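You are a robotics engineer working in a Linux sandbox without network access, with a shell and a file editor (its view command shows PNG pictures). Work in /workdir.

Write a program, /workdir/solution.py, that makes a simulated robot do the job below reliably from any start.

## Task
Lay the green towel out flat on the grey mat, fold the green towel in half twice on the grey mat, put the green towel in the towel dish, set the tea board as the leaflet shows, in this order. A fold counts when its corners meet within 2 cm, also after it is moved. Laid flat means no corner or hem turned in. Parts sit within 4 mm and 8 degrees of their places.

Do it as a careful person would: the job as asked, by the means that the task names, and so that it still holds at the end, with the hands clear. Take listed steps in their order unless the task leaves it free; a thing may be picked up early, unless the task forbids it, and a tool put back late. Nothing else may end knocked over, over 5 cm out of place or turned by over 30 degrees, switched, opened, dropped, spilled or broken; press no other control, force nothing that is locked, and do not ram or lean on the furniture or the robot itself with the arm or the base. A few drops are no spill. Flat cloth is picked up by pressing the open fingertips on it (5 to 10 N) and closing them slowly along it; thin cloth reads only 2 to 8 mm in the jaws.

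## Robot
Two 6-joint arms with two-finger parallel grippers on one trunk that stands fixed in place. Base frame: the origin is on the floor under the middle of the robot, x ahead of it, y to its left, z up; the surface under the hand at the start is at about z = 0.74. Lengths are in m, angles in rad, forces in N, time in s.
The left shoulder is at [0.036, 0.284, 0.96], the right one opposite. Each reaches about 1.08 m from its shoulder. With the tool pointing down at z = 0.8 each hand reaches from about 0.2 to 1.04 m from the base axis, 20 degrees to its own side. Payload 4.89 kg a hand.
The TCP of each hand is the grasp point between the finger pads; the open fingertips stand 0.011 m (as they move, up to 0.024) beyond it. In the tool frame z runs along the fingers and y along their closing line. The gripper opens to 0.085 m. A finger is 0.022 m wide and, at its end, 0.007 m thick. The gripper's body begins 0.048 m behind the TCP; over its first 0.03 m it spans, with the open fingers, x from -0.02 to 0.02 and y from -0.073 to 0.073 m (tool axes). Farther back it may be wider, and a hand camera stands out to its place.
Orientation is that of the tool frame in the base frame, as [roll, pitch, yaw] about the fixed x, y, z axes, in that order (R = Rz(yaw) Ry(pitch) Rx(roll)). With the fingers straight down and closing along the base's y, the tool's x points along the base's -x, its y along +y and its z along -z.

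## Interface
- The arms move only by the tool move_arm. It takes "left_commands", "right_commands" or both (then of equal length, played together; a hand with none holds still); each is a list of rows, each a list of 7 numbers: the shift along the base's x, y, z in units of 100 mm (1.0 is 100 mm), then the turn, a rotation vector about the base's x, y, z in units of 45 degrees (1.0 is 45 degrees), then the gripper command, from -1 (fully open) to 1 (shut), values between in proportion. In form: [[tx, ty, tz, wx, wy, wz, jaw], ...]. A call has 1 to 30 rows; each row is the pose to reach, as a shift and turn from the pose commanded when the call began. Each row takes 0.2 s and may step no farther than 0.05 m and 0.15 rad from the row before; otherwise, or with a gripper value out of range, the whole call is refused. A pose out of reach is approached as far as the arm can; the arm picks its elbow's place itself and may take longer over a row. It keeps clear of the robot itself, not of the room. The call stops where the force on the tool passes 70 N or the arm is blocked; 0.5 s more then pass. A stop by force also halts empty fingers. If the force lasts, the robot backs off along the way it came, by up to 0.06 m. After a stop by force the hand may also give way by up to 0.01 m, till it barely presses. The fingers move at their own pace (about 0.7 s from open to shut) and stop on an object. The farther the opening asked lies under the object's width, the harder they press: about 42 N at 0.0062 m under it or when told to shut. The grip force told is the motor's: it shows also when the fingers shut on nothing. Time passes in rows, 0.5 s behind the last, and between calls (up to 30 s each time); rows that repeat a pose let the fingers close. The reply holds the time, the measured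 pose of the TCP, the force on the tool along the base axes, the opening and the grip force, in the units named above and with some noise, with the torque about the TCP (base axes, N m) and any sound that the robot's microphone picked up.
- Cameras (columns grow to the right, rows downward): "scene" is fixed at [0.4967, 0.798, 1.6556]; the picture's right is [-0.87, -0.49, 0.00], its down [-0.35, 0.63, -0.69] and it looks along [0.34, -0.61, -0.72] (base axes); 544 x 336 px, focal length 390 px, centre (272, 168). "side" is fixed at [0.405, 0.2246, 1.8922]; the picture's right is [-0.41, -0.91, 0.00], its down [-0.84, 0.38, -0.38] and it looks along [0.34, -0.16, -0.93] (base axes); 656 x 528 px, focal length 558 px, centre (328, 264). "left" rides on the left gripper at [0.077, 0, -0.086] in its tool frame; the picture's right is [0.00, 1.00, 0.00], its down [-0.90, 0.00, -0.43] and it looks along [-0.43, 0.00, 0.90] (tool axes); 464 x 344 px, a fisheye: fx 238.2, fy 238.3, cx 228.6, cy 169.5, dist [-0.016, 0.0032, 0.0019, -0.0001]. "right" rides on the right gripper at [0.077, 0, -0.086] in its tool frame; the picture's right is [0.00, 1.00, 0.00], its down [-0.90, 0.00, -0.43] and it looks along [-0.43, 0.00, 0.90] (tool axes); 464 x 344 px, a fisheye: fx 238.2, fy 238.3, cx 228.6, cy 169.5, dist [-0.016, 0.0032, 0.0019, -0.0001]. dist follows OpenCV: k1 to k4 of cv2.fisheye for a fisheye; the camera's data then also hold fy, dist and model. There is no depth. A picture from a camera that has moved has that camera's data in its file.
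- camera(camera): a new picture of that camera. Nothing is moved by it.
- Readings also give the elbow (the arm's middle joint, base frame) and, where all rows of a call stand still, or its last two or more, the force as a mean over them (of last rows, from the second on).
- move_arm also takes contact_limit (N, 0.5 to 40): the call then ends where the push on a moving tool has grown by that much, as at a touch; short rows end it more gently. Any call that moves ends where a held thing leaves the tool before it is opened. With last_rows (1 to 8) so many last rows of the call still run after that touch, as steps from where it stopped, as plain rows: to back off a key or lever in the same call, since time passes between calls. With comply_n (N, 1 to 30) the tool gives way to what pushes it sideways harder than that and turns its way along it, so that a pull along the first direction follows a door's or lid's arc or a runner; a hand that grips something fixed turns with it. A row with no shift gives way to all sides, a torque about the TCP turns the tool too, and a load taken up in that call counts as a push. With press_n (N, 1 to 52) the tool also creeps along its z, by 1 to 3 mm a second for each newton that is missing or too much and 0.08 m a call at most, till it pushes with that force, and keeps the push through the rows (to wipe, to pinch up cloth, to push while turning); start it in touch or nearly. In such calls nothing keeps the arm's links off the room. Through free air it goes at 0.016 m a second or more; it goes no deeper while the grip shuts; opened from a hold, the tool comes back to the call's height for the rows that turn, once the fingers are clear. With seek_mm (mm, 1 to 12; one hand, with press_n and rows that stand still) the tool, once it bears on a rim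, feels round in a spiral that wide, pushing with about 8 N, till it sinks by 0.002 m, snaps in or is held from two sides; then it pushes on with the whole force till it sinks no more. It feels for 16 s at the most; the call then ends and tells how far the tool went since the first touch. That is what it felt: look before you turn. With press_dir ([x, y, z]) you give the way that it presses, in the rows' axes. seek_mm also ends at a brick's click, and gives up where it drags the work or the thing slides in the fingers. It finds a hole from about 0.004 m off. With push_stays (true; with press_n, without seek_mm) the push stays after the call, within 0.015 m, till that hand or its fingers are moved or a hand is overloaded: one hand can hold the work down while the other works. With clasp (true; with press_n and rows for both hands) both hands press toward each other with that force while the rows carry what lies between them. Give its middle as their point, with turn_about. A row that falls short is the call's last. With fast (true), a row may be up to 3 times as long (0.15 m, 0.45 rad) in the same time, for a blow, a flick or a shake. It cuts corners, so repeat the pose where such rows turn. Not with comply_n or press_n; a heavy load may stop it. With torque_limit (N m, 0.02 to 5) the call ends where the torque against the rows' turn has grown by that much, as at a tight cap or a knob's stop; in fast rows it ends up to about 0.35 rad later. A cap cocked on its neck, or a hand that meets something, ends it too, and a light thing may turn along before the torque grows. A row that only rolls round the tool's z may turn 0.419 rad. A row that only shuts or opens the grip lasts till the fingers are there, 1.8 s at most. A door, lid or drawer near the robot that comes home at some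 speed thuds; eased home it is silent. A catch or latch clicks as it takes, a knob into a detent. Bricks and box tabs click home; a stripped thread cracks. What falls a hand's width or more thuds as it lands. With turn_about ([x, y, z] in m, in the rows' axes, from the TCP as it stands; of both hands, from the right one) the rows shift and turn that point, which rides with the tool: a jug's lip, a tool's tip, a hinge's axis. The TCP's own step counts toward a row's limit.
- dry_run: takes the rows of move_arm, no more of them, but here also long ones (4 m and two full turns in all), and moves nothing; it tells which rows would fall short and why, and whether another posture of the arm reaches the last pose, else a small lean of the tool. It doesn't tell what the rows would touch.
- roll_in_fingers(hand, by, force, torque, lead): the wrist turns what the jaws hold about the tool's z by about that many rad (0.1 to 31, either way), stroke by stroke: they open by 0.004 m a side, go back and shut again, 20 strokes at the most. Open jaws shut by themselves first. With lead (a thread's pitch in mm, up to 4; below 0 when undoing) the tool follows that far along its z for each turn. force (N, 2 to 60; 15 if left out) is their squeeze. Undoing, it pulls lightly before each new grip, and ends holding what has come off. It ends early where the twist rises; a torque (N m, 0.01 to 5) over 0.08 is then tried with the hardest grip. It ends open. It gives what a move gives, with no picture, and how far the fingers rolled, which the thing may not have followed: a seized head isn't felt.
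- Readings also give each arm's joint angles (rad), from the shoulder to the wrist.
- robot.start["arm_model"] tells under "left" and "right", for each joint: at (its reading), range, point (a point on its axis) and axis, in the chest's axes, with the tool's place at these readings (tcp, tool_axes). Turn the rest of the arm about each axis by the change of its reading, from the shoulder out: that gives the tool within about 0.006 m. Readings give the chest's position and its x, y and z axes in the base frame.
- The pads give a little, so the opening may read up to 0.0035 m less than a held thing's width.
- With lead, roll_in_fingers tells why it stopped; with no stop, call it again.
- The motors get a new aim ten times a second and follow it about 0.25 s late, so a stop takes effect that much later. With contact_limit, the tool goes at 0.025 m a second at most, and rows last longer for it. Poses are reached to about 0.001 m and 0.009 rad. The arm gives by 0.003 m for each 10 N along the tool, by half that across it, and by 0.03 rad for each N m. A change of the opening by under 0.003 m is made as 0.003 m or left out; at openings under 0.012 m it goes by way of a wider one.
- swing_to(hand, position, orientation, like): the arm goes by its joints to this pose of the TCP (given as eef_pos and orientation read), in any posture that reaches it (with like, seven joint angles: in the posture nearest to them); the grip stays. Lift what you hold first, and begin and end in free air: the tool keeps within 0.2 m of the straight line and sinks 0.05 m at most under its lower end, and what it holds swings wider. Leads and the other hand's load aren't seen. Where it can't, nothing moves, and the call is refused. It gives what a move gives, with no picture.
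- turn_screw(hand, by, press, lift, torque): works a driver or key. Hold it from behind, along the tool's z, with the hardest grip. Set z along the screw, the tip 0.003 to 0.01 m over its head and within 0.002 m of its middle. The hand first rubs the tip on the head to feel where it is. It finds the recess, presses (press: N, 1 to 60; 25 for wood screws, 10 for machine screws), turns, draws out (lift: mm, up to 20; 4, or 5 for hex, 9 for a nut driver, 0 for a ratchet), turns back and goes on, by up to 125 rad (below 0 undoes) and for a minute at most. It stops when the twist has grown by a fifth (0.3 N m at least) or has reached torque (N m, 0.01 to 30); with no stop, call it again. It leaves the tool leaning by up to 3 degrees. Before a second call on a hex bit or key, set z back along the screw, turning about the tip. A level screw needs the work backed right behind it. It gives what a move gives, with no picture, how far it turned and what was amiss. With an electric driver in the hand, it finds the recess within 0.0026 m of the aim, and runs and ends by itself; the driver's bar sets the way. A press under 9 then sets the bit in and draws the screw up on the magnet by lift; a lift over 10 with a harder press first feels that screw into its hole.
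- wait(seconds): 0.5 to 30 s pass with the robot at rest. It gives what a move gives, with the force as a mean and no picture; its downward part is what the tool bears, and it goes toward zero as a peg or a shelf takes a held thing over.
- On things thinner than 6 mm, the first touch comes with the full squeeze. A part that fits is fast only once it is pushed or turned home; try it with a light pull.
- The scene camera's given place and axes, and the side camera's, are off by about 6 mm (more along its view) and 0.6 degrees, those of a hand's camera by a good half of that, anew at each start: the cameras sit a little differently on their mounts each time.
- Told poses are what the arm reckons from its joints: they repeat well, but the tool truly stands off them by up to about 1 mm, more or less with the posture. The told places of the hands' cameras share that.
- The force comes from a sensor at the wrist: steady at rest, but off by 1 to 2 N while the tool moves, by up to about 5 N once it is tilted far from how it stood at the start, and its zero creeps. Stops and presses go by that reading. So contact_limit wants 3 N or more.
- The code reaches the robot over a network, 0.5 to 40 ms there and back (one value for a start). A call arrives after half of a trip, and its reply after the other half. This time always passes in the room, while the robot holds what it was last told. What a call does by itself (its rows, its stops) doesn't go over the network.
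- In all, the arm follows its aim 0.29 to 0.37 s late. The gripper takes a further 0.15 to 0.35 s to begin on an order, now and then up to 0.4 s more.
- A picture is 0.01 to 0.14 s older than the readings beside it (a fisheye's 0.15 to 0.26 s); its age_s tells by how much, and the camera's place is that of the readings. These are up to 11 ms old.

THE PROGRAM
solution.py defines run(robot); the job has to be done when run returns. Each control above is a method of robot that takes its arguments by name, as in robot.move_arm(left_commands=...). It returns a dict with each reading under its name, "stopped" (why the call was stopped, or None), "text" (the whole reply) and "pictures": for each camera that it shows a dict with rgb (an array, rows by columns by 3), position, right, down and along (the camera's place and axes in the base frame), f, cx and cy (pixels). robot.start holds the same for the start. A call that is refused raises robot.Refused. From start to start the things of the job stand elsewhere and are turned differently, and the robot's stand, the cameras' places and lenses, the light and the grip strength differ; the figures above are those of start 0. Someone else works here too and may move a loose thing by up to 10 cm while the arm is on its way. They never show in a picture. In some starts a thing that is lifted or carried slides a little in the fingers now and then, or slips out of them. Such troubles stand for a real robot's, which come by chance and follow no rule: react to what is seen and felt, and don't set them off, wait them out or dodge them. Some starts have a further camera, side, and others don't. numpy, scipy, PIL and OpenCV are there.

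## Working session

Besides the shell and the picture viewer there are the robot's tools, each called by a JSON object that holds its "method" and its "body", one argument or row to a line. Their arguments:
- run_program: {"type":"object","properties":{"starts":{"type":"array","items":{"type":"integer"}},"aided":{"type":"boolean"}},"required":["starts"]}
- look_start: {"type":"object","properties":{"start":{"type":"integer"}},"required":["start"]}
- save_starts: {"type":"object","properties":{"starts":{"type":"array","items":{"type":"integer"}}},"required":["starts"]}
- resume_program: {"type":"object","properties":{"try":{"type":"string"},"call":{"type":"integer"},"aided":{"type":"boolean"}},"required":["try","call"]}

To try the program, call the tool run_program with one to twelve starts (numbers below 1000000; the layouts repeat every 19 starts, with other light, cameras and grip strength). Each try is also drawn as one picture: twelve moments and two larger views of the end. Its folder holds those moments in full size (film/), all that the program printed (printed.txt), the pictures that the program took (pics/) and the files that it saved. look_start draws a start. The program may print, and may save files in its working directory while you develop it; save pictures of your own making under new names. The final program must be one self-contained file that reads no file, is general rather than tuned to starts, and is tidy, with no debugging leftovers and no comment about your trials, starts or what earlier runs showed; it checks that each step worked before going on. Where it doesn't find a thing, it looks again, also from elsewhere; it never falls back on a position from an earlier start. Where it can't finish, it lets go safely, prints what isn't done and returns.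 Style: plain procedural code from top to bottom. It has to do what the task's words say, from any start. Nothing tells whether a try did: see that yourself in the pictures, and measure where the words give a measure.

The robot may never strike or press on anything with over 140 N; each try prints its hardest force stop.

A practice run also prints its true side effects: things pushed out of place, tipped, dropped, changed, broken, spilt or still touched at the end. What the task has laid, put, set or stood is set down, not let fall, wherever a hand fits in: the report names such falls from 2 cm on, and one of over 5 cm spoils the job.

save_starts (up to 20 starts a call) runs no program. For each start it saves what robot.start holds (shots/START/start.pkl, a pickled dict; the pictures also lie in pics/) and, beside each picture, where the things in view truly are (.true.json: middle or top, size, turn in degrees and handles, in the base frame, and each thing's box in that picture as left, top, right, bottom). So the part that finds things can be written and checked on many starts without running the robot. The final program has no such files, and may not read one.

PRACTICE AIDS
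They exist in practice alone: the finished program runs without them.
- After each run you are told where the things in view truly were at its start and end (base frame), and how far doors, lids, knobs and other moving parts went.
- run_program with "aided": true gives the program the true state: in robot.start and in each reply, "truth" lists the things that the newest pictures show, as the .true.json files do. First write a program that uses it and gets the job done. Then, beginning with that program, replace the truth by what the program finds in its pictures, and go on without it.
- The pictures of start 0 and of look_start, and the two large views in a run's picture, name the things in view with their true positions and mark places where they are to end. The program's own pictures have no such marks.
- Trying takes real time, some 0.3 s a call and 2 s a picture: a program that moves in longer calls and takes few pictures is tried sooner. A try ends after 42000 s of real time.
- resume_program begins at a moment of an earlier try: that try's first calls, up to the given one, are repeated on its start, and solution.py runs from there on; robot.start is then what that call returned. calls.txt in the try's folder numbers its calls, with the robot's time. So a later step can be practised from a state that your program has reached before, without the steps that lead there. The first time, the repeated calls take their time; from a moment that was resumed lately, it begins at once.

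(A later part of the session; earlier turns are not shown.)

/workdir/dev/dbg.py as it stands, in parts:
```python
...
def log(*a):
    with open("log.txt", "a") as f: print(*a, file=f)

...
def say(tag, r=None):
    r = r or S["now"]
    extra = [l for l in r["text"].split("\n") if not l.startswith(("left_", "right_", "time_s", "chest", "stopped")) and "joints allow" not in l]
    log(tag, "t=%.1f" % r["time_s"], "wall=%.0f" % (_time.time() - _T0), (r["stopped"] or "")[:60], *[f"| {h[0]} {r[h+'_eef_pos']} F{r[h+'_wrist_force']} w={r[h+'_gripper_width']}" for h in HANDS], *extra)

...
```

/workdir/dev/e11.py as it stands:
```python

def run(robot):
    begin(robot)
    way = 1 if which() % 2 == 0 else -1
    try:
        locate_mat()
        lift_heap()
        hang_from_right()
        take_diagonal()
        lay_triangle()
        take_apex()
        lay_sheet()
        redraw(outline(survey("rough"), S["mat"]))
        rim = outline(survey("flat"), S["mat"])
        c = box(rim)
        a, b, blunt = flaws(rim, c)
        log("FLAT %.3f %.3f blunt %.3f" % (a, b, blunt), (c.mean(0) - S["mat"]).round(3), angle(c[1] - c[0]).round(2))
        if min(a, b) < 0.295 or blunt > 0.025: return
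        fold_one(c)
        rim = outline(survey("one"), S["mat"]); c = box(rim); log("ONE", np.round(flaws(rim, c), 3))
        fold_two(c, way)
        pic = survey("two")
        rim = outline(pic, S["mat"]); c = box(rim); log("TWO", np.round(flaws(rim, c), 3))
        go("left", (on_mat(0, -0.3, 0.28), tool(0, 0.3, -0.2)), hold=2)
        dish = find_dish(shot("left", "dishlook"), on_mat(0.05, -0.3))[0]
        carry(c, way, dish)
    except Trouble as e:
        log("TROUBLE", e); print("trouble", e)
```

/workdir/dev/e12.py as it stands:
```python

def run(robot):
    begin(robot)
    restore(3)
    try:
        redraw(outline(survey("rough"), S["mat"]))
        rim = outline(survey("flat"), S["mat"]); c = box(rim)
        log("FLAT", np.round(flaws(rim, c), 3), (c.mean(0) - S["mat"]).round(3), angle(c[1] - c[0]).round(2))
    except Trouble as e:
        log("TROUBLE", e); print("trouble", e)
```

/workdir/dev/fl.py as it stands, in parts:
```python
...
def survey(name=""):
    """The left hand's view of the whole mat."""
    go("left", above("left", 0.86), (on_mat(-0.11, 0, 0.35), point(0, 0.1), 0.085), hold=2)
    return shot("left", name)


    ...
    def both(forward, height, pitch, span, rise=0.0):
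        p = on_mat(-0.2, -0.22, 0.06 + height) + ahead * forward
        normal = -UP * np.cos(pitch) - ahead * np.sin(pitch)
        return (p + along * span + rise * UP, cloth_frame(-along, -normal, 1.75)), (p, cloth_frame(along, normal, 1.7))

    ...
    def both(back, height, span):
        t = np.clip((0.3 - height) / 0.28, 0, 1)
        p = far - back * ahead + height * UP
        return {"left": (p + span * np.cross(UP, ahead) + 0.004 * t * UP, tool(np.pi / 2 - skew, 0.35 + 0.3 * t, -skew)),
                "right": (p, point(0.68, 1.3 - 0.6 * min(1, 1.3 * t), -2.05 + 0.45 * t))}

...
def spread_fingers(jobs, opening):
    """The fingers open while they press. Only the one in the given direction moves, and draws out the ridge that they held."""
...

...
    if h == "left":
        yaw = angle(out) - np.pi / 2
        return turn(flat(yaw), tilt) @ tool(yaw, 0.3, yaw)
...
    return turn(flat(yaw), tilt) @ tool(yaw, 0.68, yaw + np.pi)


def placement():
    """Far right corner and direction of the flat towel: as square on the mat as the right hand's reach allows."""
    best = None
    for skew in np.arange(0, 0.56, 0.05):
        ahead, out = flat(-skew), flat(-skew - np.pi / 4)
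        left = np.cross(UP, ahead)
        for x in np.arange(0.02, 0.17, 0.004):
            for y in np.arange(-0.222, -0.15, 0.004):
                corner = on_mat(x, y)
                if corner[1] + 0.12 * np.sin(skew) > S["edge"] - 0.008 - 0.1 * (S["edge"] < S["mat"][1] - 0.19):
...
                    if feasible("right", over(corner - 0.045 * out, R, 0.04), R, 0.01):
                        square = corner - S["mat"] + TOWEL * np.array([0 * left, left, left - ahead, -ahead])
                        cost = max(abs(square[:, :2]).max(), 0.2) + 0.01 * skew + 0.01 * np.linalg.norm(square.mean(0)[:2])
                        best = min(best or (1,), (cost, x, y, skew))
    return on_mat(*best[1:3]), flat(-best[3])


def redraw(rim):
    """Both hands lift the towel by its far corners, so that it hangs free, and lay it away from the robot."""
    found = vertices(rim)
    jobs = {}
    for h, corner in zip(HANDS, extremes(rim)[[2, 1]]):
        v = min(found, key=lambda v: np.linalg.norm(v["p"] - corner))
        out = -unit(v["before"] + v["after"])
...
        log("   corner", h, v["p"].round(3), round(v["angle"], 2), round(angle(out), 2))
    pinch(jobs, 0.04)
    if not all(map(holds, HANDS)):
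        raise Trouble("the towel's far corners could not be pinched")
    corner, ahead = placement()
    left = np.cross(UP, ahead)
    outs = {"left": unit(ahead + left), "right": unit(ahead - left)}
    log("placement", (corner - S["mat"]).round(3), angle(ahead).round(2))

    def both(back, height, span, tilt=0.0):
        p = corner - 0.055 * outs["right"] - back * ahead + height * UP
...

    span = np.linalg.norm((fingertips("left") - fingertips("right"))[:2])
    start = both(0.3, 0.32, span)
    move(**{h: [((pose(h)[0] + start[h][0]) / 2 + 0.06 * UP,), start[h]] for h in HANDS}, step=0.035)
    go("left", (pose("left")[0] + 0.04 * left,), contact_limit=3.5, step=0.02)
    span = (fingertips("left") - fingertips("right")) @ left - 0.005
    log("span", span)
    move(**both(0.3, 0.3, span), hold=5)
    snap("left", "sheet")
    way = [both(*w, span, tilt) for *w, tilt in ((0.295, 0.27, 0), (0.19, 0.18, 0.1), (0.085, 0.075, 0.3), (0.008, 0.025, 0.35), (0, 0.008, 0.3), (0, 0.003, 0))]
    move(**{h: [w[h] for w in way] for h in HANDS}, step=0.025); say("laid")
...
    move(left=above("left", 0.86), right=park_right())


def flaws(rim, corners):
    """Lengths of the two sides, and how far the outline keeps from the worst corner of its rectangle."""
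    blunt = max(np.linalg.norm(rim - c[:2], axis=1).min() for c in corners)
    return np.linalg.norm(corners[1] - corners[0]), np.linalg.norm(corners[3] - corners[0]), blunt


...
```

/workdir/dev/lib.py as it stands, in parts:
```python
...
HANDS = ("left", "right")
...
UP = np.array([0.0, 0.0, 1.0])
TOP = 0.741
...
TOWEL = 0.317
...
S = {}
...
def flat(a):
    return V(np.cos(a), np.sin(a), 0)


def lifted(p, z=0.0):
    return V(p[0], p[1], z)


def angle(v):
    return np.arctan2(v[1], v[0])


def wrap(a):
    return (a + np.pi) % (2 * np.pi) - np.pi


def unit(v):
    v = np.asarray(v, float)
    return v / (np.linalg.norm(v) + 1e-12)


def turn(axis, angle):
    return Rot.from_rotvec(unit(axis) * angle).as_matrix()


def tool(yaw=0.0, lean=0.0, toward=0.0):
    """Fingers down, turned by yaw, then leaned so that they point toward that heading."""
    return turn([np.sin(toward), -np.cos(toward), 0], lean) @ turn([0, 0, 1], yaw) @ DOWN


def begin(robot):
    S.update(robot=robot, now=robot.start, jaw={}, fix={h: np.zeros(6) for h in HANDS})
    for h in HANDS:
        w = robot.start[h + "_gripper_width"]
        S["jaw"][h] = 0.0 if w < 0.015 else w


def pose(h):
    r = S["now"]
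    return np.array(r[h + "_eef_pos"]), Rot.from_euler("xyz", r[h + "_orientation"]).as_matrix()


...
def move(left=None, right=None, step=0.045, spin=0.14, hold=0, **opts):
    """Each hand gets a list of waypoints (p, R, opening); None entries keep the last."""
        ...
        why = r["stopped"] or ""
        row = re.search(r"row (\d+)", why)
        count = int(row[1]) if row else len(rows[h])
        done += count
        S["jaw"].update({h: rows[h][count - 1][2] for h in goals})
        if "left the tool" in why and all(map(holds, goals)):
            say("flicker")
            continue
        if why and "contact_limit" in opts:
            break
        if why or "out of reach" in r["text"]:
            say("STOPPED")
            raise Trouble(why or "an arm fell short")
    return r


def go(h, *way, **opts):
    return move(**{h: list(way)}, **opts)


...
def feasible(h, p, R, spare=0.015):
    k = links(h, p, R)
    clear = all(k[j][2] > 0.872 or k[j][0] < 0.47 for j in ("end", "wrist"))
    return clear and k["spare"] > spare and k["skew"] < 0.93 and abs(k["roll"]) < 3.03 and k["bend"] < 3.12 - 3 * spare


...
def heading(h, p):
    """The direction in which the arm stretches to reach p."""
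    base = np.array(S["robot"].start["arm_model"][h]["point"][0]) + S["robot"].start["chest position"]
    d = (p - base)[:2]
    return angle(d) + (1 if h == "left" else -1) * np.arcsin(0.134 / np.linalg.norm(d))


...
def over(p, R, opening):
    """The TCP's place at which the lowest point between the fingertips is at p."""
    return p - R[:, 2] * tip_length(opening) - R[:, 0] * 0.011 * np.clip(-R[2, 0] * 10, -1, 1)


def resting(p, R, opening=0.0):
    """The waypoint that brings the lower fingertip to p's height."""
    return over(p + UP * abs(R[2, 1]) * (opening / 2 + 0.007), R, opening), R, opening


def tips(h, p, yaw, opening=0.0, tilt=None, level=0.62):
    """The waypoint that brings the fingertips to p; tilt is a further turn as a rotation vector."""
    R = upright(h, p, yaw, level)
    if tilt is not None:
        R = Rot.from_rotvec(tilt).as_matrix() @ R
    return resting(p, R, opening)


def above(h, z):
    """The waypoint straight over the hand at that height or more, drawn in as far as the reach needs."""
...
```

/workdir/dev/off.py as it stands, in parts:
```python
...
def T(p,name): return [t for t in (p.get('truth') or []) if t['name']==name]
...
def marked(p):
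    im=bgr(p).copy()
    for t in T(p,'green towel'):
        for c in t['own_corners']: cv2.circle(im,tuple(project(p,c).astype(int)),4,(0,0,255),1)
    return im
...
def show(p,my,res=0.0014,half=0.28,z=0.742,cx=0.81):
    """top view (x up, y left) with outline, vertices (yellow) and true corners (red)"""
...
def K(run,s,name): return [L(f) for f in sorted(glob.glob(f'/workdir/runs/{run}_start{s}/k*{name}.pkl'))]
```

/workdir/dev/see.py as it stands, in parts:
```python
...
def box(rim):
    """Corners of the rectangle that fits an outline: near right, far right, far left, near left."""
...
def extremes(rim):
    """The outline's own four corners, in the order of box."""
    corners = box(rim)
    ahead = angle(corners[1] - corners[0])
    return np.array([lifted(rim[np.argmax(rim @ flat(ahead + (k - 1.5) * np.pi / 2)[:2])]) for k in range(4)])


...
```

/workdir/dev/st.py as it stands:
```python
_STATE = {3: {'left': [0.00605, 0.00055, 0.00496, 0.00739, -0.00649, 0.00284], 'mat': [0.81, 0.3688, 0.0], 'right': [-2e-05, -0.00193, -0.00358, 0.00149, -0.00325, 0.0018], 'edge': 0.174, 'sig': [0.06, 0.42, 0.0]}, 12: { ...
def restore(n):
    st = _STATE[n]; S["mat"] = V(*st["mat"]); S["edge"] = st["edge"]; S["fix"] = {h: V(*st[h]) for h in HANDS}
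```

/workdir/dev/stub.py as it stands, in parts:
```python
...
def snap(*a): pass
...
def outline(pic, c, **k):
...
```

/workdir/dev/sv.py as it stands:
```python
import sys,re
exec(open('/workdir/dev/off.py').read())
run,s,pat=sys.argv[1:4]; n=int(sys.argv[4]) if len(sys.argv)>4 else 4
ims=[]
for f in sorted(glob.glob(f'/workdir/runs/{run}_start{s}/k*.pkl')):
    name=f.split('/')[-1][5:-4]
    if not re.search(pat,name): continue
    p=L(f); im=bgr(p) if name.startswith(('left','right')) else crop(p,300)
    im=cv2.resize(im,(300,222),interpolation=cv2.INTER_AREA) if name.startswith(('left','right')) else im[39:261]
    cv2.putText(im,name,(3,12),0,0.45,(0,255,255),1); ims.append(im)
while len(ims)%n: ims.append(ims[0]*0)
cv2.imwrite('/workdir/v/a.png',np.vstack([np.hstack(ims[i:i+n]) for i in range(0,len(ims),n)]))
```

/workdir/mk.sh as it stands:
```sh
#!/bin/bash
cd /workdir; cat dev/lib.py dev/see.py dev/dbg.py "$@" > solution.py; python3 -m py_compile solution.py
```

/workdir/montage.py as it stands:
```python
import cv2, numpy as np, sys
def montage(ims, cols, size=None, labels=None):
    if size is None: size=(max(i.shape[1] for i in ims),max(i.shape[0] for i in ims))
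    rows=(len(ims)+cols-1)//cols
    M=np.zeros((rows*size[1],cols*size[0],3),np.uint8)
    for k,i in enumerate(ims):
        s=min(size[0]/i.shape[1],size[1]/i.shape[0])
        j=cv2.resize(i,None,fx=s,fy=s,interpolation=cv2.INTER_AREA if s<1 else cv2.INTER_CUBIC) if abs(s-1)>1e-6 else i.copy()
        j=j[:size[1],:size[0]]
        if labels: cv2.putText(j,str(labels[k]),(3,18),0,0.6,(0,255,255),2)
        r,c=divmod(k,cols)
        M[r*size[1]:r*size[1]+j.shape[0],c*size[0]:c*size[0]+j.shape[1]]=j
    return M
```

```bash
cd /workdir; python3 - <<'E'
s=open('dev/fl.py').read()
a=s.index("def corner_frame"); b=s.index("def placement")
s=s[:a]+'''def corner_frame(h, p, out, tilt=0.0):
    """The tool's axes for a hold at p across a corner that points that way, with the fingers tilted toward its tip."""
    if h == "left":
        yaw = angle(out) - np.pi / 2
        return turn(flat(yaw), tilt) @ tool(yaw, 0.3, yaw)
    yaw = max(angle(out) - np.pi / 2, heading(h, p) + 0.15 - np.pi)
    return turn(flat(yaw), tilt) @ tool(yaw, 0.68, yaw + np.pi)


'''+s[b:]
s=s.replace('''        R = corner_frame("right", out)
''','')
s=s.replace('''                    if feasible("right", over(corner - 0.045 * out, R, 0.04), R, 0.01):''','''                    R = corner_frame("right", corner, out)
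                    if feasible("right", over(corner - 0.045 * out, R, 0.04), R, 0.01):''')
s=s.replace('''        jobs[h] = v["p"] - 0.038 * out, out, corner_frame(h, out)''','''        R = corner_frame(h, v["p"], out)
        jobs[h] = v["p"] - 0.018 * out - 0.02 * R[:, 1], R[:, 1], R''')
s=s.replace('''        return {h: resting(p + (h == "left") * span * left, corner_frame(h, outs[h], tilt)) for h in HANDS}''','''        return {h: resting(p + (h == "left") * span * left, corner_frame(h, p, outs[h], tilt)) for h in HANDS}''')
s=s.replace('''    spread_fingers(outs, 0.044)''','''    spread_fingers({h: unit(lifted(pose(h)[1][:, 1])) for h in HANDS}, 0.044)''')
open('dev/fl.py','w').write(s)
E
./mk.sh dev/fl.py dev/e11.py; for i in 0 1 6 7 9 16; do python3 dev/fake.py $i; grep placement /tmp/fake/log.txt; done; ./mk.sh dev/fl.py dev/st.py dev/e12.py
```

```text
("a place is out of the right arm's reach",) ['pinch(jobs, 0.04)', 'move(**{h: [aim(h, opening, 0.08), aim(h, opening, 0.025)] f']
INFEASIBLE right [0.833 0.217 0.845] {'end': [0.714, -0.032, 0.971], 'wrist': [0.713, 0.123, 1.033], 'spare': 0.057, 'bend': 1.052, 'roll': -3.038, 'skew': 0.083}
trouble a place is out of the right arm's reach
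0 ok 173 gap [0.031, 41.0, 4.0, 2.0] spare {'left': [0.062, 72.0], 'right': [0.006, 20.0]}
("a place is out of the right arm's reach",) ['pinch(jobs, 0.04)', 'move(**{h: [aim(h, opening, 0.08), aim(h, opening, 0.025)] f']
INFEASIBLE right [0.833 0.217 0.845] {'end': [0.714, -0.032, 0.971], 'wrist': [0.713, 0.123, 1.033], 'spare': 0.056, 'bend': 1.051, 'roll': -3.038, 'skew': 0.083}
trouble a place is out of the right arm's reach
1 ok 173 gap [0.031, 41.0, 4.0, 2.0] spare {'left': [0.062, 72.0], 'right': [0.008, 9.0]}
("a place is out of the right arm's reach",) ['move(**{h: [((pose(h)[0] + start[h][0]) / 2 + 0.06 * UP,), s']
INFEASIBLE right [0.745 0.13  0.973] {'end': [0.618, -0.115, 1.099], 'wrist': [0.622, 0.04, 1.161], 'spare': 0.166, 'bend': 1.142, 'roll': -3.036, 'skew': 0.085}
trouble a place is out of the right arm's reach
6 ok 191 gap [0.01, 41.0, 4.0, 2.0] spare {'left': [0.068, 72.0], 'right': [0.017, 9.0]}
placement [ 0.16  -0.158  0.741] -0.0
("a place is out of the right arm's reach",) ['pinch(jobs, 0.04)', 'move(**{h: [aim(h, opening, 0.08), aim(h, opening, 0.025)] f']
INFEASIBLE right [0.784 0.316 0.845] {'end': [0.693, 0.056, 0.971], 'wrist': [0.675, 0.21, 1.033], 'spare': 0.025, 'bend': 0.918, 'roll': -3.037, 'skew': 0.084}
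trouble a place is out of the right arm's reach
7 ok 173 gap [0.053, 41.0, 4.0, 2.0] spare {'left': [0.038, 72.0], 'right': [0.002, 10.0]}
("a place is out of the right arm's reach",) ['pinch(jobs, 0.04)', 'move(**{h: [aim(h, opening, 0.08), aim(h, opening, 0.025)] f']
INFEASIBLE right [0.784 0.267 0.845] {'end': [0.683, 0.01, 0.971], 'wrist': [0.672, 0.165, 1.033], 'spare': 0.059, 'bend': 1.062, 'roll': -3.038, 'skew': 0.083}
trouble a place is out of the right arm's reach
9 ok 172 gap [0.042, 41.0, 4.0, 2.0] spare {'left': [0.061, 72.0], 'right': [0.006, 9.0]}
("a place is out of the right arm's reach",) ['move(**{h: [((pose(h)[0] + start[h][0]) / 2 + 0.06 * UP,), s']
INFEASIBLE right [0.817 0.169 0.827] {'end': [0.69, -0.077, 0.953], 'wrist': [0.694, 0.078, 1.015], 'spare': 0.099, 'bend': 1.206, 'roll': -3.035, 'skew': 0.086}
trouble a place is out of the right arm's reach
16 ok 192 gap [0.021, 41.0, 4.0, 2.0] spare {'left': [0.065, 72.0], 'right': [0.007, 9.0]}
placement [ 0.14  -0.17   0.741] -0.0
```

```bash
cd /workdir; sed -i 's/heading(h, p) + 0.15 - np.pi/heading(h, p) + 0.26 - np.pi/' dev/fl.py
./mk.sh dev/fl.py dev/e11.py; for i in 0 1 6 7 9 16; do python3 dev/fake.py $i; grep placement /tmp/fake/log.txt; done; ./mk.sh dev/fl.py dev/st.py dev/e12.py
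```

```text
0 ok 304 gap [0.031, 41.0, 4.0, 2.0] spare {'left': [0.007, 136.0], 'right': [0.006, 20.0]}
placement [ 0.12  -0.194  0.741] -0.0
("a place is out of the right arm's reach",) ['move(**{h: [((pose(h)[0] + start[h][0]) / 2 + 0.06 * UP,), s']
INFEASIBLE right [0.713 0.263 1.002] {'end': [0.623, 0.003, 1.128], 'wrist': [0.605, 0.157, 1.19], 'spare': 0.094, 'bend': 0.946, 'roll': -3.037, 'skew': 0.084}
trouble a place is out of the right arm's reach
1 ok 190 gap [0.031, 41.0, 4.0, 2.0] spare {'left': [0.062, 72.0], 'right': [0.008, 9.0]}
placement [ 0.1   -0.19   0.741] -0.3
6 ok 305 gap [0.01, 41.0, 4.0, 2.0] spare {'left': [0.004, 136.0], 'right': [0.013, 92.0]}
placement [ 0.16  -0.158  0.741] -0.0
("a place is out of the right arm's reach",) ['move(**{h: [((pose(h)[0] + start[h][0]) / 2 + 0.06 * UP,), s']
INFEASIBLE right [0.69  0.374 0.973] {'end': [0.628, 0.104, 1.099], 'wrist': [0.594, 0.256, 1.161], 'spare': 0.032, 'bend': 0.789, 'roll': -3.031, 'skew': 0.089}
trouble a place is out of the right arm's reach
7 ok 189 gap [0.053, 41.0, 4.0, 2.0] spare {'left': [0.038, 72.0], 'right': [0.002, 10.0]}
placement [ 0.028 -0.222  0.741] -0.55
("a place is out of the right arm's reach",) ['move(**{h: [((pose(h)[0] + start[h][0]) / 2 + 0.06 * UP,), s']
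INFEASIBLE right [0.687 0.324 1.002] {'end': [0.615, 0.057, 1.128], 'wrist': [0.586, 0.21, 1.19], 'spare': 0.066, 'bend': 0.873, 'roll': -3.035, 'skew': 0.085}
trouble a place is out of the right arm's reach
9 ok 189 gap [0.042, 41.0, 4.0, 2.0] spare {'left': [0.061, 72.0], 'right': [0.006, 9.0]}
placement [ 0.072 -0.214  0.741] -0.45
16 ok 305 gap [0.021, 41.0, 4.0, 2.0] spare {'left': [0.007, 136.0], 'right': [0.007, 9.0]}
placement [ 0.14  -0.17   0.741] -0.0
```

```bash
cd /workdir; sed -i 's|\[((pose(h)\[0\] + start\[h\]\[0\]) / 2 + 0.06 \* UP,), start\[h\]\]|[((pose(h)[0] + start[h][0]) / 2 + 0.06 * UP, start[h][1]), start[h]]|' dev/fl.py
./mk.sh dev/fl.py dev/e11.py; python3 dev/fake.py 1 7 9;  ./mk.sh dev/fl.py dev/st.py dev/e12.py
```

```text
1 ok 300 gap [0.031, 41.0, 4.0, 2.0] spare {'left': [0.007, 135.0], 'right': [0.008, 9.0]}
7 ok 298 gap [0.053, 41.0, 4.0, 2.0] spare {'left': [-0.002, 92.0], 'right': [0.002, 10.0]}
("a place is out of the left arm's reach",) ['spread_fingers({h: unit(lifted(pose(h)[1][:, 1])) for h in H', 'move(**{h: [(pose(h)[0] + jobs[h] * w / 2, None, w) for w in']
INFEASIBLE left [1.001 0.5   0.77 ] {'end': [0.842, 0.666, 1.0], 'wrist': [0.977, 0.568, 1.001], 'spare': -0.004, 'bend': -0.039, 'roll': -1.538, 'skew': 0.295}
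trouble a place is out of the left arm's reach
9 ok 201 gap [0.042, 41.0, 4.0, 2.0] spare {'left': [0.018, 90.0], 'right': [0.006, 9.0]}
```

{"method": "resume_program", "body": {
  "try": "025_start3",
  "call": 69,
  "aided": true
}}

```text
start 3: the program ran to its end; ended at 206 s after 29 calls; force stops 0; side effects: none; picture: runs/028_start3/film.png
truly, at the start (base frame, m): green towel middle [0.945, -0.203, 0.764], its own corners [[0.981, -0.145, 0.762], [1.006, -0.266, 0.741], [0.917, -0.206, 0.796], [0.934, -0.113, 0.741]], 25% lying open; grey mat top [0.81, 0.37, 0.741], turned -90.0 degrees; towel dish top [0.885, 0.027, 0.744], turned -90.0 degrees; tea board middle [0.668, 0.039, 0.75], turned -86.0 degrees; clay teapot middle [0.71, -0.15, 0.766], turned -102.0 degrees; tea strainer middle [0.72, -0.275, 0.759], turned 125.0 degrees; teapot lid middle [0.804, -0.28, 0.756], turned -96.0 degrees; tasting cup middle [0.625, -0.101, 0.757], turned -92.0 degrees; tasting cup middle [0.619, -0.171, 0.757], turned -87.0 degrees; tasting cup middle [0.635, -0.269, 0.757], turned -79.0 degrees; leaflet middle [0.57, -0.447, 0.873], turned 0.0 degrees; brown sugar jar middle [0.605, -0.605, 0.807], turned 0.0 degrees; towel dish middle [0.885, 0.027, 0.75], turned -90.0 degrees; syrup stand middle [0.77, -0.65, 0.764], turned 0.0 degrees; honey jar middle [0.935, -0.605, 0.807], turned 0.0 degrees; pump collar middle [0.495, -0.63, 0.755], turned 0.0 degrees
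truly, at the end (base frame, m): green towel middle [0.772, 0.331, 0.742], its own corners [[0.908, 0.467, 0.742], [0.608, 0.477, 0.746], [0.626, 0.164, 0.742], [0.932, 0.18, 0.748]], 97% lying open; grey mat top [0.81, 0.37, 0.741], turned -90.0 degrees; towel dish top [0.885, 0.027, 0.744], turned -90.0 degrees; tea board middle [0.668, 0.039, 0.75], turned -86.0 degrees; clay teapot middle [0.71, -0.15, 0.766], turned -102.0 degrees; tea strainer middle [0.72, -0.275, 0.759], turned 125.0 degrees; teapot lid middle [0.804, -0.28, 0.756], turned -96.0 degrees; tasting cup middle [0.625, -0.101, 0.757], turned -92.0 degrees; tasting cup middle [0.619, -0.171, 0.757], turned -87.0 degrees; tasting cup middle [0.635, -0.269, 0.757], turned -79.0 degrees; towel dish middle [0.885, 0.027, 0.75], turned -90.0 degrees
```

```bash
cd /workdir; grep -v "towel pressed\|towel lifted" runs/028_start3/log.txt | uniq -w 20 | cut -c1-170; rm -f v/a.png; python3 dev/sv.py 028 3 "lifted|sheet|down|spread|flat" 4
```

```text
   towel rough open 0.82 own [[0.916, 0.487, 0.742], [0.599, 0.502, 0.747], [0.555, 0.232, 0.74], [0.824, 0.189, 0.748]] top 0.759 spread 0.442 k1
   corner left [0.914 0.483 0.   ] 1.57 0.71
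   corner right [0.825 0.187 0.   ] 1.55 -1.16
   share l -0.43 F8.2 rise0.0 z0.7457 lean0.31 r -0.92 F9.5 rise0.0 z0.7486 lean0.68
   share l -0.27 F6.2 rise0.3 z0.7456 lean0.30 r -0.59 F8.7 rise0.5 z0.7486 lean0.68
   share l 1.09 F7.4 rise0.4 z0.7456 lean0.30 r -0.96 F8.6 rise0.9 z0.7484 lean0.68
   share l -0.52 F7.5 rise-0.2 z0.7455 lean0.30 r 0.03 F8.3 rise1.5 z0.7483 lean0.68
flicker t=171.2 wall=55 stopped in row 6 (left hand): the held thing left the tool;  | l [0.889, 0.4556, 0.7683] F[1.0, 1.1, 0.9] w=0.0205 | r [0.8007, 0.2138, 0.7668] F[
RESULT 0 {'l': 0.0021, 'r': 0.0023}
placement [ 0.12  -0.19   0.741] -0.0
span 0.23862928418277407
   towel sheet open 0.15 own [[0.608, 0.459, 1.028], [0.568, 0.469, 0.762], [0.576, 0.162, 0.781], [0.597, 0.199, 1.035]] top 1.057 spread 0.388 k6
laid t=192.3 wall=155  | l [0.8936, 0.454, 0.7739] F[-1.7, 1.4, 6.0] w=0.0021 | r [0.886, 0.2137, 0.7702] F[-2.1, 2.1, 1.3] w=0.0023
   set down l z0.7511 F5.0 r z0.7490 F2.8
   towel down open 0.93 own [[0.907, 0.464, 0.741], [0.608, 0.477, 0.746], [0.626, 0.164, 0.742], [0.895, 0.199, 0.745]] top 0.765 spread 0.411 k7
   towel spread open 0.96 own [[0.906, 0.466, 0.742], [0.608, 0.477, 0.746], [0.626, 0.164, 0.742], [0.926, 0.176, 0.748]] top 0.757 spread 0.438 k9
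   towel flat open 0.97 own [[0.908, 0.467, 0.742], [0.608, 0.477, 0.746], [0.626, 0.164, 0.742], [0.932, 0.18, 0.748]] top 0.758 spread 0.440 k11
FLAT [0.306 0.309 0.02 ] [-0.041 -0.038  0.   ] 0.05
```

View /workdir/v/a.png

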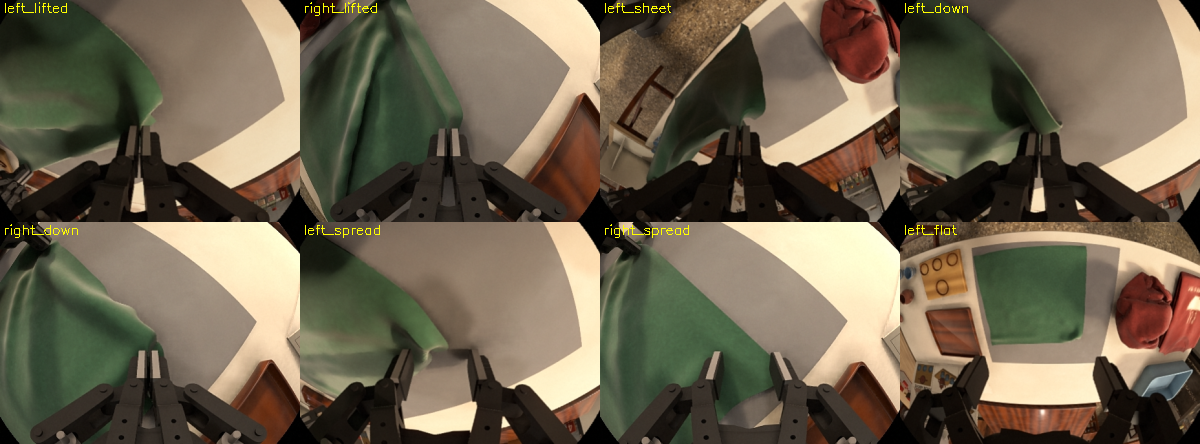

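```bash
cd /workdir; python3 - <<'E'
s=open('dev/fl.py').read()
a=s.index("def corner_frame"); b=s.index("def placement")
s=s[:a]+'''def corner_frame(h, p, out, tilt=0.0):
    """The tool's axes for a hold at p across a far corner that points that way, with the fingers tilted toward its tip."""
    if h == "left":
        toward = max(angle(out) - np.pi / 2, -1.0)
        return turn(flat(toward), tilt) @ tool(toward + np.pi, 0.62, toward)
    toward = max(angle(out) + np.pi / 2, heading(h, p) + 0.26)
    return turn(flat(toward), -tilt) @ tool(toward + np.pi, 0.68, toward)


def closing(R, out):
    """The level direction of the fingers' closing line that points out."""
    return unit(lifted(R[:, 1])) * np.sign(R[:, 1] @ out)


'''+s[b:]
s=s.replace('''0.02 * R[:, 1], R[:, 1], R''','''0.02 * closing(R, out), closing(R, out), R''')
s=s.replace('''spread_fingers({h: unit(lifted(pose(h)[1][:, 1])) for h in HANDS}, 0.044)''','''spread_fingers({h: closing(pose(h)[1], outs[h]) for h in HANDS}, 0.044)''')
s=s.replace("(0, 0.008, 0.3), (0, 0.003, 0))]","(0, 0.007, 0.3), (0, 0.003, -0.18))]")
open('dev/fl.py','w').write(s)
E
./mk.sh dev/fl.py dev/e11.py; python3 dev/fake.py 0 1 6 7 9;  ./mk.sh dev/fl.py dev/st.py dev/e12.py
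```

```text
0 ok 307 gap [0.031, 41.0, 4.0, 2.0] spare {'left': [0.007, 136.0], 'right': [0.006, 20.0]}
1 ok 301 gap [0.031, 41.0, 4.0, 2.0] spare {'left': [0.007, 135.0], 'right': [0.003, 92.0]}
6 ok 307 gap [0.01, 41.0, 4.0, 2.0] spare {'left': [0.004, 136.0], 'right': [0.005, 92.0]}
7 ok 300 gap [0.053, 41.0, 4.0, 2.0] spare {'left': [0.007, 92.0], 'right': [0.0, 92.0]}
9 ok 300 gap [0.042, 41.0, 4.0, 2.0] spare {'left': [0.002, 92.0], 'right': [0.0, 92.0]}
```

{"method": "resume_program", "body": {
  "try": "025_start3",
  "call": 69,
  "aided": true
}}

```text
start 3: the program ran to its end; ended at 208 s after 27 calls; force stops 0; side effects: none; picture: runs/029_start3/film.png
truly, at the start (base frame, m): green towel middle [0.945, -0.203, 0.764], its own corners [[0.981, -0.145, 0.762], [1.006, -0.266, 0.741], [0.917, -0.206, 0.796], [0.934, -0.113, 0.741]], 25% lying open; grey mat top [0.81, 0.37, 0.741], turned -90.0 degrees; towel dish top [0.885, 0.027, 0.744], turned -90.0 degrees; tea board middle [0.668, 0.039, 0.75], turned -86.0 degrees; clay teapot middle [0.71, -0.15, 0.766], turned -102.0 degrees; tea strainer middle [0.72, -0.275, 0.759], turned 125.0 degrees; teapot lid middle [0.804, -0.28, 0.756], turned -96.0 degrees; tasting cup middle [0.625, -0.101, 0.757], turned -92.0 degrees; tasting cup middle [0.619, -0.171, 0.757], turned -87.0 degrees; tasting cup middle [0.635, -0.269, 0.757], turned -79.0 degrees; leaflet middle [0.57, -0.447, 0.873], turned 0.0 degrees; brown sugar jar middle [0.605, -0.605, 0.807], turned 0.0 degrees; towel dish middle [0.885, 0.027, 0.75], turned -90.0 degrees; syrup stand middle [0.77, -0.65, 0.764], turned 0.0 degrees; honey jar middle [0.935, -0.605, 0.807], turned 0.0 degrees; pump collar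 middle [0.495, -0.63, 0.755], turned 0.0 degrees
truly, at the end (base frame, m): green towel middle [0.734, 0.234, 0.751], its own corners [[0.671, 0.305, 0.745], [0.585, 0.166, 0.745], [0.649, 0.244, 0.755], [0.921, 0.18, 0.743]], 37% lying open; grey mat top [0.81, 0.37, 0.741], turned -90.0 degrees; towel dish top [0.885, 0.027, 0.744], turned -90.0 degrees; tea board middle [0.668, 0.039, 0.75], turned -86.0 degrees; clay teapot middle [0.71, -0.15, 0.766], turned -102.0 degrees; tea strainer middle [0.72, -0.275, 0.759], turned 125.0 degrees; teapot lid middle [0.804, -0.28, 0.756], turned -96.0 degrees; tasting cup middle [0.625, -0.101, 0.757], turned -92.0 degrees; tasting cup middle [0.619, -0.171, 0.757], turned -87.0 degrees; tasting cup middle [0.635, -0.269, 0.757], turned -79.0 degrees; towel dish middle [0.885, 0.027, 0.75], turned -90.0 degrees
```

```bash
cd /workdir; grep -v "towel pressed\|towel lifted\|rough" runs/029_start3/log.txt | uniq -w 20 | cut -c1-170; rm -f v/a.png; python3 dev/sv.py 029 3 "lifted|sheet|down|spread|flat" 4
```

```text
   corner left [0.914 0.483 0.   ] 1.55 0.72
   corner right [0.825 0.187 0.   ] 1.53 -1.16
   share l -0.74 F7.2 rise0.0 z0.7487 lean0.62 r -0.54 F9.3 rise0.0 z0.7480 lean0.68
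   share l -0.46 F6.8 rise0.4 z0.7486 lean0.62 r -0.60 F7.2 rise0.3 z0.7480 lean0.68
   share l -0.29 F6.7 rise0.7 z0.7486 lean0.62 r 0.09 F7.7 rise0.7 z0.7479 lean0.68
RESULT 0 {'l': 0.0023, 'r': 0.0028}
placement [ 0.12  -0.19   0.741] -0.0
span 0.2616371136122838
   towel sheet open 0.15 own [[0.599, 0.304, 0.784], [0.584, 0.167, 0.741], [0.554, 0.176, 0.782], [0.598, 0.199, 1.04]] top 1.057 spread 0.301 k6
laid t=191.7 wall=124  | l [0.8913, 0.4862, 0.7705] F[0.3, 0.2, -0.8] w=0.0 | r [0.8896, 0.2105, 0.7707] F[-4.1, 1.8, 0.2] w=0.0028
   set down l z0.7480 F7.0 r z0.7489 F2.8
   towel down open 0.35 own [[0.667, 0.303, 0.745], [0.585, 0.166, 0.745], [0.648, 0.242, 0.756], [0.895, 0.199, 0.742]] top 0.773 spread 0.312 k7
   towel spread open 0.36 own [[0.671, 0.305, 0.745], [0.585, 0.166, 0.745], [0.649, 0.244, 0.755], [0.919, 0.178, 0.745]] top 0.773 spread 0.334 k9
   towel flat open 0.37 own [[0.671, 0.305, 0.745], [0.585, 0.166, 0.745], [0.649, 0.244, 0.755], [0.921, 0.18, 0.743]] top 0.773 spread 0.336 k11
FLAT [0.304 0.169 0.098] [-0.068 -0.12   0.   ] 0.17
```

View /workdir/v/a.png

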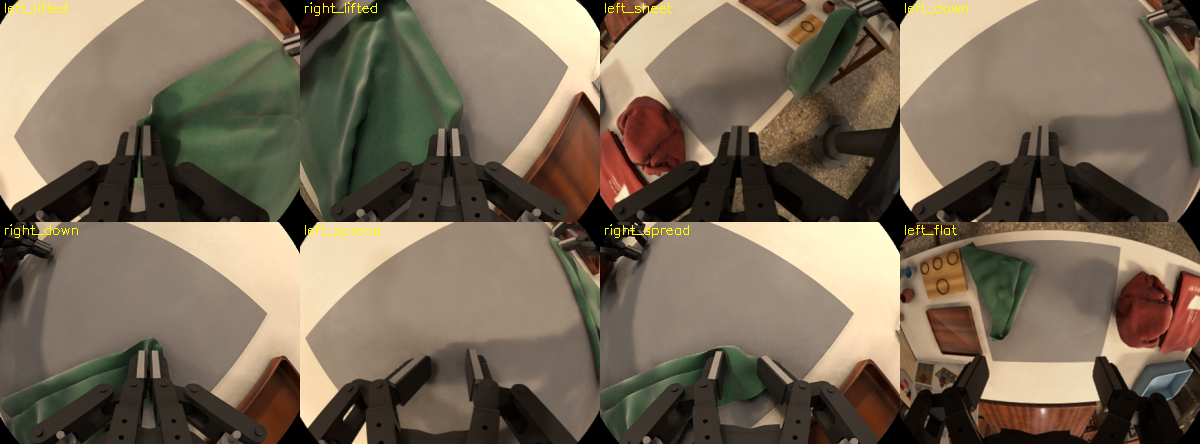

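```bash
cd /workdir; python3 - <<'E'
s=open('dev/fl.py').read()
a=s.index("    def both(back, height, span, tilt=0.0):"); b=s.index("    spread_fingers({h: closing(")
s=s[:a]+'''    def both(back, height, tilt=0.0):
        p = corner - 0.055 * outs["right"] - back * ahead + height * UP
        return {h: resting(p + (h == "left") * (TOWEL - 0.08) * left, corner_frame(h, p, outs[h], tilt)) for h in HANDS}

    start = both(0.3, 0.32)
    move(**{h: [((pose(h)[0] + start[h][0]) / 2 + 0.06 * UP, start[h][1]), start[h]] for h in HANDS}, step=0.035)
    move(**both(0.3, 0.3), hold=5); say("hung")
    snap("left", "sheet")
    way = [both(*w) for w in ((0.295, 0.27, 0), (0.19, 0.18, 0.1), (0.085, 0.075, 0.3), (0.008, 0.025, 0.35), (0, 0.007, 0.3), (0, 0.003, -0.18))]
    move(**{h: [w[h] for w in way] for h in HANDS}, step=0.025); say("laid")
'''+s[b:]
s=s.replace("tool(toward + np.pi, 0.62, toward)","tool(toward + np.pi, 0.55, toward)")
open('dev/fl.py','w').write(s)
s=open('dev/lib.py').read()
s=s.replace('''        if why and "contact_limit" in opts:
''','''        if why and "contact_limit" in opts and "left the tool" not in why:
''')
open('dev/lib.py','w').write(s)
E
./mk.sh dev/fl.py dev/st.py dev/e12.py
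```

```text
(no output)
```

{"method": "resume_program", "body": {
  "try": "025_start3",
  "call": 69,
  "aided": true
}}

```text
start 3: the program ran to its end; ended at 205 s after 26 calls; force stops 0; side effects: none; picture: runs/030_start3/film.png
truly, at the start (base frame, m): green towel middle [0.945, -0.203, 0.764], its own corners [[0.981, -0.145, 0.762], [1.006, -0.266, 0.741], [0.917, -0.206, 0.796], [0.934, -0.113, 0.741]], 25% lying open; grey mat top [0.81, 0.37, 0.741], turned -90.0 degrees; towel dish top [0.885, 0.027, 0.744], turned -90.0 degrees; tea board middle [0.668, 0.039, 0.75], turned -86.0 degrees; clay teapot middle [0.71, -0.15, 0.766], turned -102.0 degrees; tea strainer middle [0.72, -0.275, 0.759], turned 125.0 degrees; teapot lid middle [0.804, -0.28, 0.756], turned -96.0 degrees; tasting cup middle [0.625, -0.101, 0.757], turned -92.0 degrees; tasting cup middle [0.619, -0.171, 0.757], turned -87.0 degrees; tasting cup middle [0.635, -0.269, 0.757], turned -79.0 degrees; leaflet middle [0.57, -0.447, 0.873], turned 0.0 degrees; brown sugar jar middle [0.605, -0.605, 0.807], turned 0.0 degrees; towel dish middle [0.885, 0.027, 0.75], turned -90.0 degrees; syrup stand middle [0.77, -0.65, 0.764], turned 0.0 degrees; honey jar middle [0.935, -0.605, 0.807], turned 0.0 degrees; pump collar middle [0.495, -0.63, 0.755], turned 0.0 degrees
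truly, at the end (base frame, m): green towel middle [0.773, 0.329, 0.743], its own corners [[0.914, 0.482, 0.742], [0.609, 0.473, 0.746], [0.627, 0.16, 0.742], [0.922, 0.179, 0.746]], 97% lying open; grey mat top [0.81, 0.37, 0.741], turned -90.0 degrees; towel dish top [0.885, 0.027, 0.744], turned -90.0 degrees; tea board middle [0.668, 0.039, 0.75], turned -86.0 degrees; clay teapot middle [0.71, -0.15, 0.766], turned -102.0 degrees; tea strainer middle [0.72, -0.275, 0.759], turned 125.0 degrees; teapot lid middle [0.804, -0.28, 0.756], turned -96.0 degrees; tasting cup middle [0.625, -0.101, 0.757], turned -92.0 degrees; tasting cup middle [0.619, -0.171, 0.757], turned -87.0 degrees; tasting cup middle [0.635, -0.269, 0.757], turned -79.0 degrees; towel dish middle [0.885, 0.027, 0.75], turned -90.0 degrees
```

```bash
cd /workdir; grep -v "towel pressed\|towel lifted\|rough" runs/030_start3/log.txt | uniq -w 20 | cut -c1-170; rm -f v/a.png; python3 dev/sv.py 030 3 "lifted|sheet|down|spread|flat" 4
```

```text
   corner left [0.914 0.483 0.   ] 1.57 0.71
   corner right [0.825 0.187 0.   ] 1.55 -1.16
   share l 0.34 F7.7 rise0.0 z0.7482 lean0.56 r -1.31 F9.9 rise0.0 z0.7481 lean0.68
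   share l -0.60 F6.6 rise-0.2 z0.7482 lean0.55 r -0.55 F8.3 rise0.6 z0.7481 lean0.68
   share l 0.46 F8.1 rise0.2 z0.7481 lean0.55 r -0.06 F7.7 rise0.9 z0.7480 lean0.68
RESULT 0 {'l': 0.0021, 'r': 0.0028}
placement [ 0.12  -0.19   0.741] -0.0
hung t=182.4 wall=89  | l [0.5893, 0.4567, 1.0671] F[0.5, 0.4, -0.5] w=0.0021 | r [0.5877, 0.2125, 1.0663] F[-3.3, 2.3, -0.7] w=0.0028
   towel sheet open 0.17 own [[0.604, 0.466, 1.025], [0.557, 0.465, 0.762], [0.547, 0.161, 0.784], [0.597, 0.202, 1.033]] top 1.057 spread 0.393 k6
laid t=187.8 wall=110  | l [0.8926, 0.4599, 0.7714] F[0.4, 0.1, -0.6] w=0.0021 | r [0.8899, 0.2097, 0.7711] F[-3.3, 1.9, -0.5] w=0.0028
   set down l z0.7477 F6.2 r z0.7488 F7.0
   towel down open 0.93 own [[0.891, 0.457, 0.741], [0.609, 0.473, 0.746], [0.627, 0.16, 0.742], [0.897, 0.199, 0.742]] top 0.763 spread 0.398 k7
   towel spread open 0.96 own [[0.894, 0.461, 0.742], [0.609, 0.473, 0.746], [0.627, 0.16, 0.742], [0.918, 0.177, 0.745]] top 0.756 spread 0.428 k9
   towel flat open 0.97 own [[0.914, 0.482, 0.742], [0.609, 0.473, 0.746], [0.627, 0.16, 0.742], [0.922, 0.179, 0.746]] top 0.756 spread 0.431 k11
FLAT [0.306 0.308 0.009] [-0.04  -0.041  0.   ] 0.06
```

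View /workdir/v/a.png

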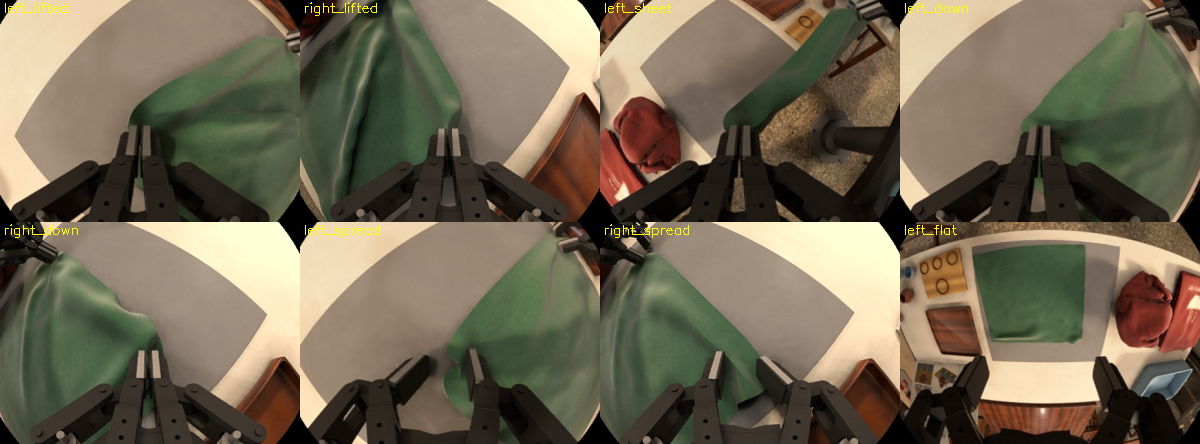

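```bash
cd /workdir
cat > /tmp/a.py <<'E'
exec(open('/workdir/dev/off.py').read())
ims=[show(K(r,3,'flat')[0],.33,res=0.0008,half=0.2,cx=0.78) for r in ('028','030')]
cv2.imwrite('v/a.png',np.hstack([i[:500,:500] for i in ims]))
p=K('030',3,'flat')[0]; print(T(p,'green towel'))
E
rm -f v/a.png; python3 /tmp/a.py
```

```text
[{'name': 'green towel', 'centre': [0.773, 0.329, 0.743], 'corners': [[0.627, 0.16, 0.742], [0.922, 0.179, 0.746], [0.914, 0.482, 0.742], [0.609, 0.473, 0.746]], 'top_z': 0.756, 'own_corners': [[0.914, 0.482, 0.742], [0.609, 0.473, 0.746], [0.627, 0.16, 0.742], [0.922, 0.179, 0.746]], 'lies_open': 0.97}]
```

View /workdir/v/a.png

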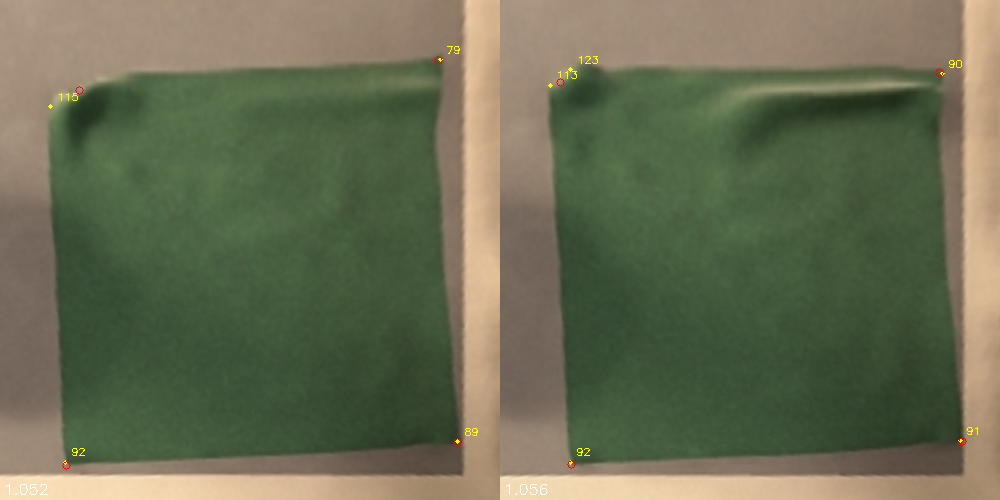

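```bash
cd /workdir; cat > /tmp/a.py <<'E'
exec(open('/workdir/dev/off.py').read())
ims=[cv2.resize(marked(K('030',3,n)[0])[120:290,140:320],(300,283),interpolation=cv2.INTER_CUBIC) for n in ('left_pressed','left_lifted','left_sheet','left_down','right_pressed','right_lifted','right_down','right_spread')]
cv2.imwrite('v/a.png',np.vstack([np.hstack(ims[:4]),np.hstack(ims[4:])]))
for n in ('left_pressed','left_lifted','left_sheet','left_down'):
    p=K('030',3,n)[0]; o=np.array(T(p,'green towel')[0]['own_corners'])
    for h,i in (('left',0),('right',3)):
        P,R=p['tcp'][h]; print(n,h,((o[i]-P)@R*1000).round(),end=' | ')
    print()
E
rm -f v/a.png; python3 /tmp/a.py
```

```text
left_pressed left [-13. -42.  21.] | left_pressed right [-11.  35.  12.] | 
left_lifted left [-18. -22.  30.] | left_lifted right [-23.  13.  23.] | 
left_sheet left [-19. -17.  38.] | left_sheet right [-24.  13.  24.] | 
left_down left [-13.  -1.  24.] | left_down right [-16.  17.  16.] | 
```

View /workdir/v/a.png

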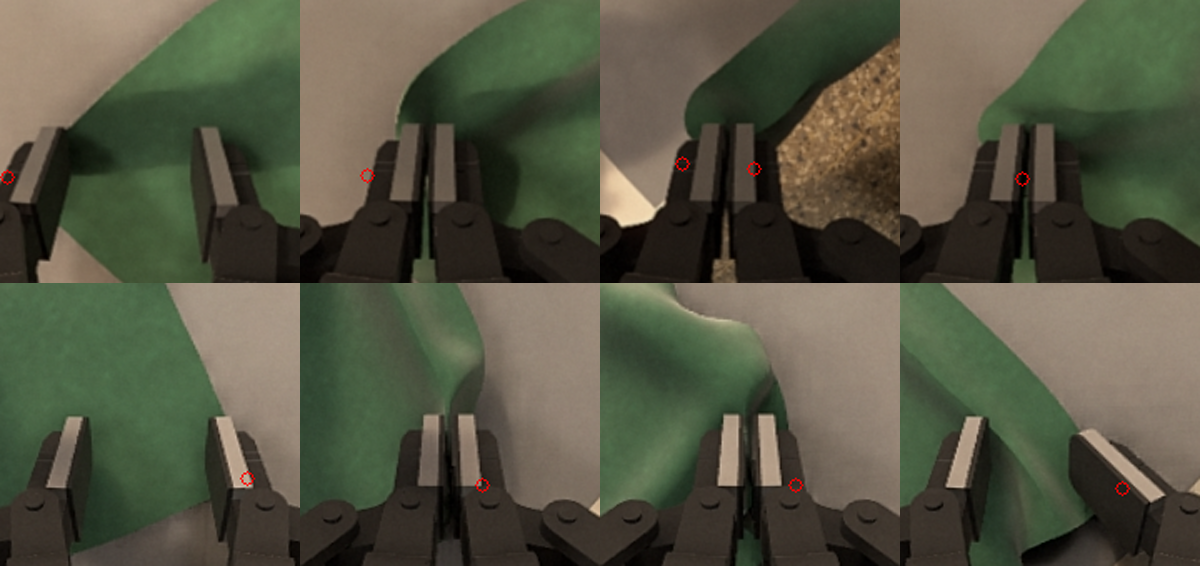

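```bash
cd /workdir; tail -2 runs/030_start3/calls.txt; python3 - <<'E'
s=open('dev/fl.py').read()
b=s.index("def flaws")
s=s[:b]+'''def tug(corner, out, reach=0.022, force=4):
    """The left hand's shut fingertips press on a corner's tip and draw it out."""
    yaw = angle(out) + np.pi / 2
    yaw = wrap(2 * yaw) / 2
    down = dict(press_n=force, press_dir=[0, 0, -1])
    start = lifted(corner - 0.016 * out, TOP)
    go("left", *[tips("left", start + z * UP, yaw, level=0) for z in (0.07, 0.02)], hold=1)
    go("left", tips("left", start + 0.004 * UP, yaw, level=0), step=0.008)
    go("left", (None,), hold=3, **down)
    snap("left", "tug_down")
    go("left", (pose("left")[0] + reach * out,), step=0.004, hold=1, **down); say("tugged")
    snap("left", "tug_done")
    go("left", above("left", 0.82))


'''+s[b:]
open('dev/fl.py','w').write(s)
E
cat > dev/e13.py <<'E'

def run(robot):
    begin(robot)
    restore(3)
    try:
        rim = outline(survey("flat"), S["mat"])
        for k in (2, 1):
            c = box(rim)
            tug(extremes(rim)[k], unit(c[k] - c.mean(0)))
            rim = outline(survey("flat"), S["mat"]); c = box(rim)
            log("FLAT", np.round(flaws(rim, c), 3), (c.mean(0) - S["mat"]).round(3), angle(c[1] - c[0]).round(2))
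    except Trouble as e:
        log("TROUBLE", e); print("trouble", e)
E
./mk.sh dev/fl.py dev/st.py dev/e13.py
```

```text
94 204.5 s move_arm
95 204.5 s camera
```

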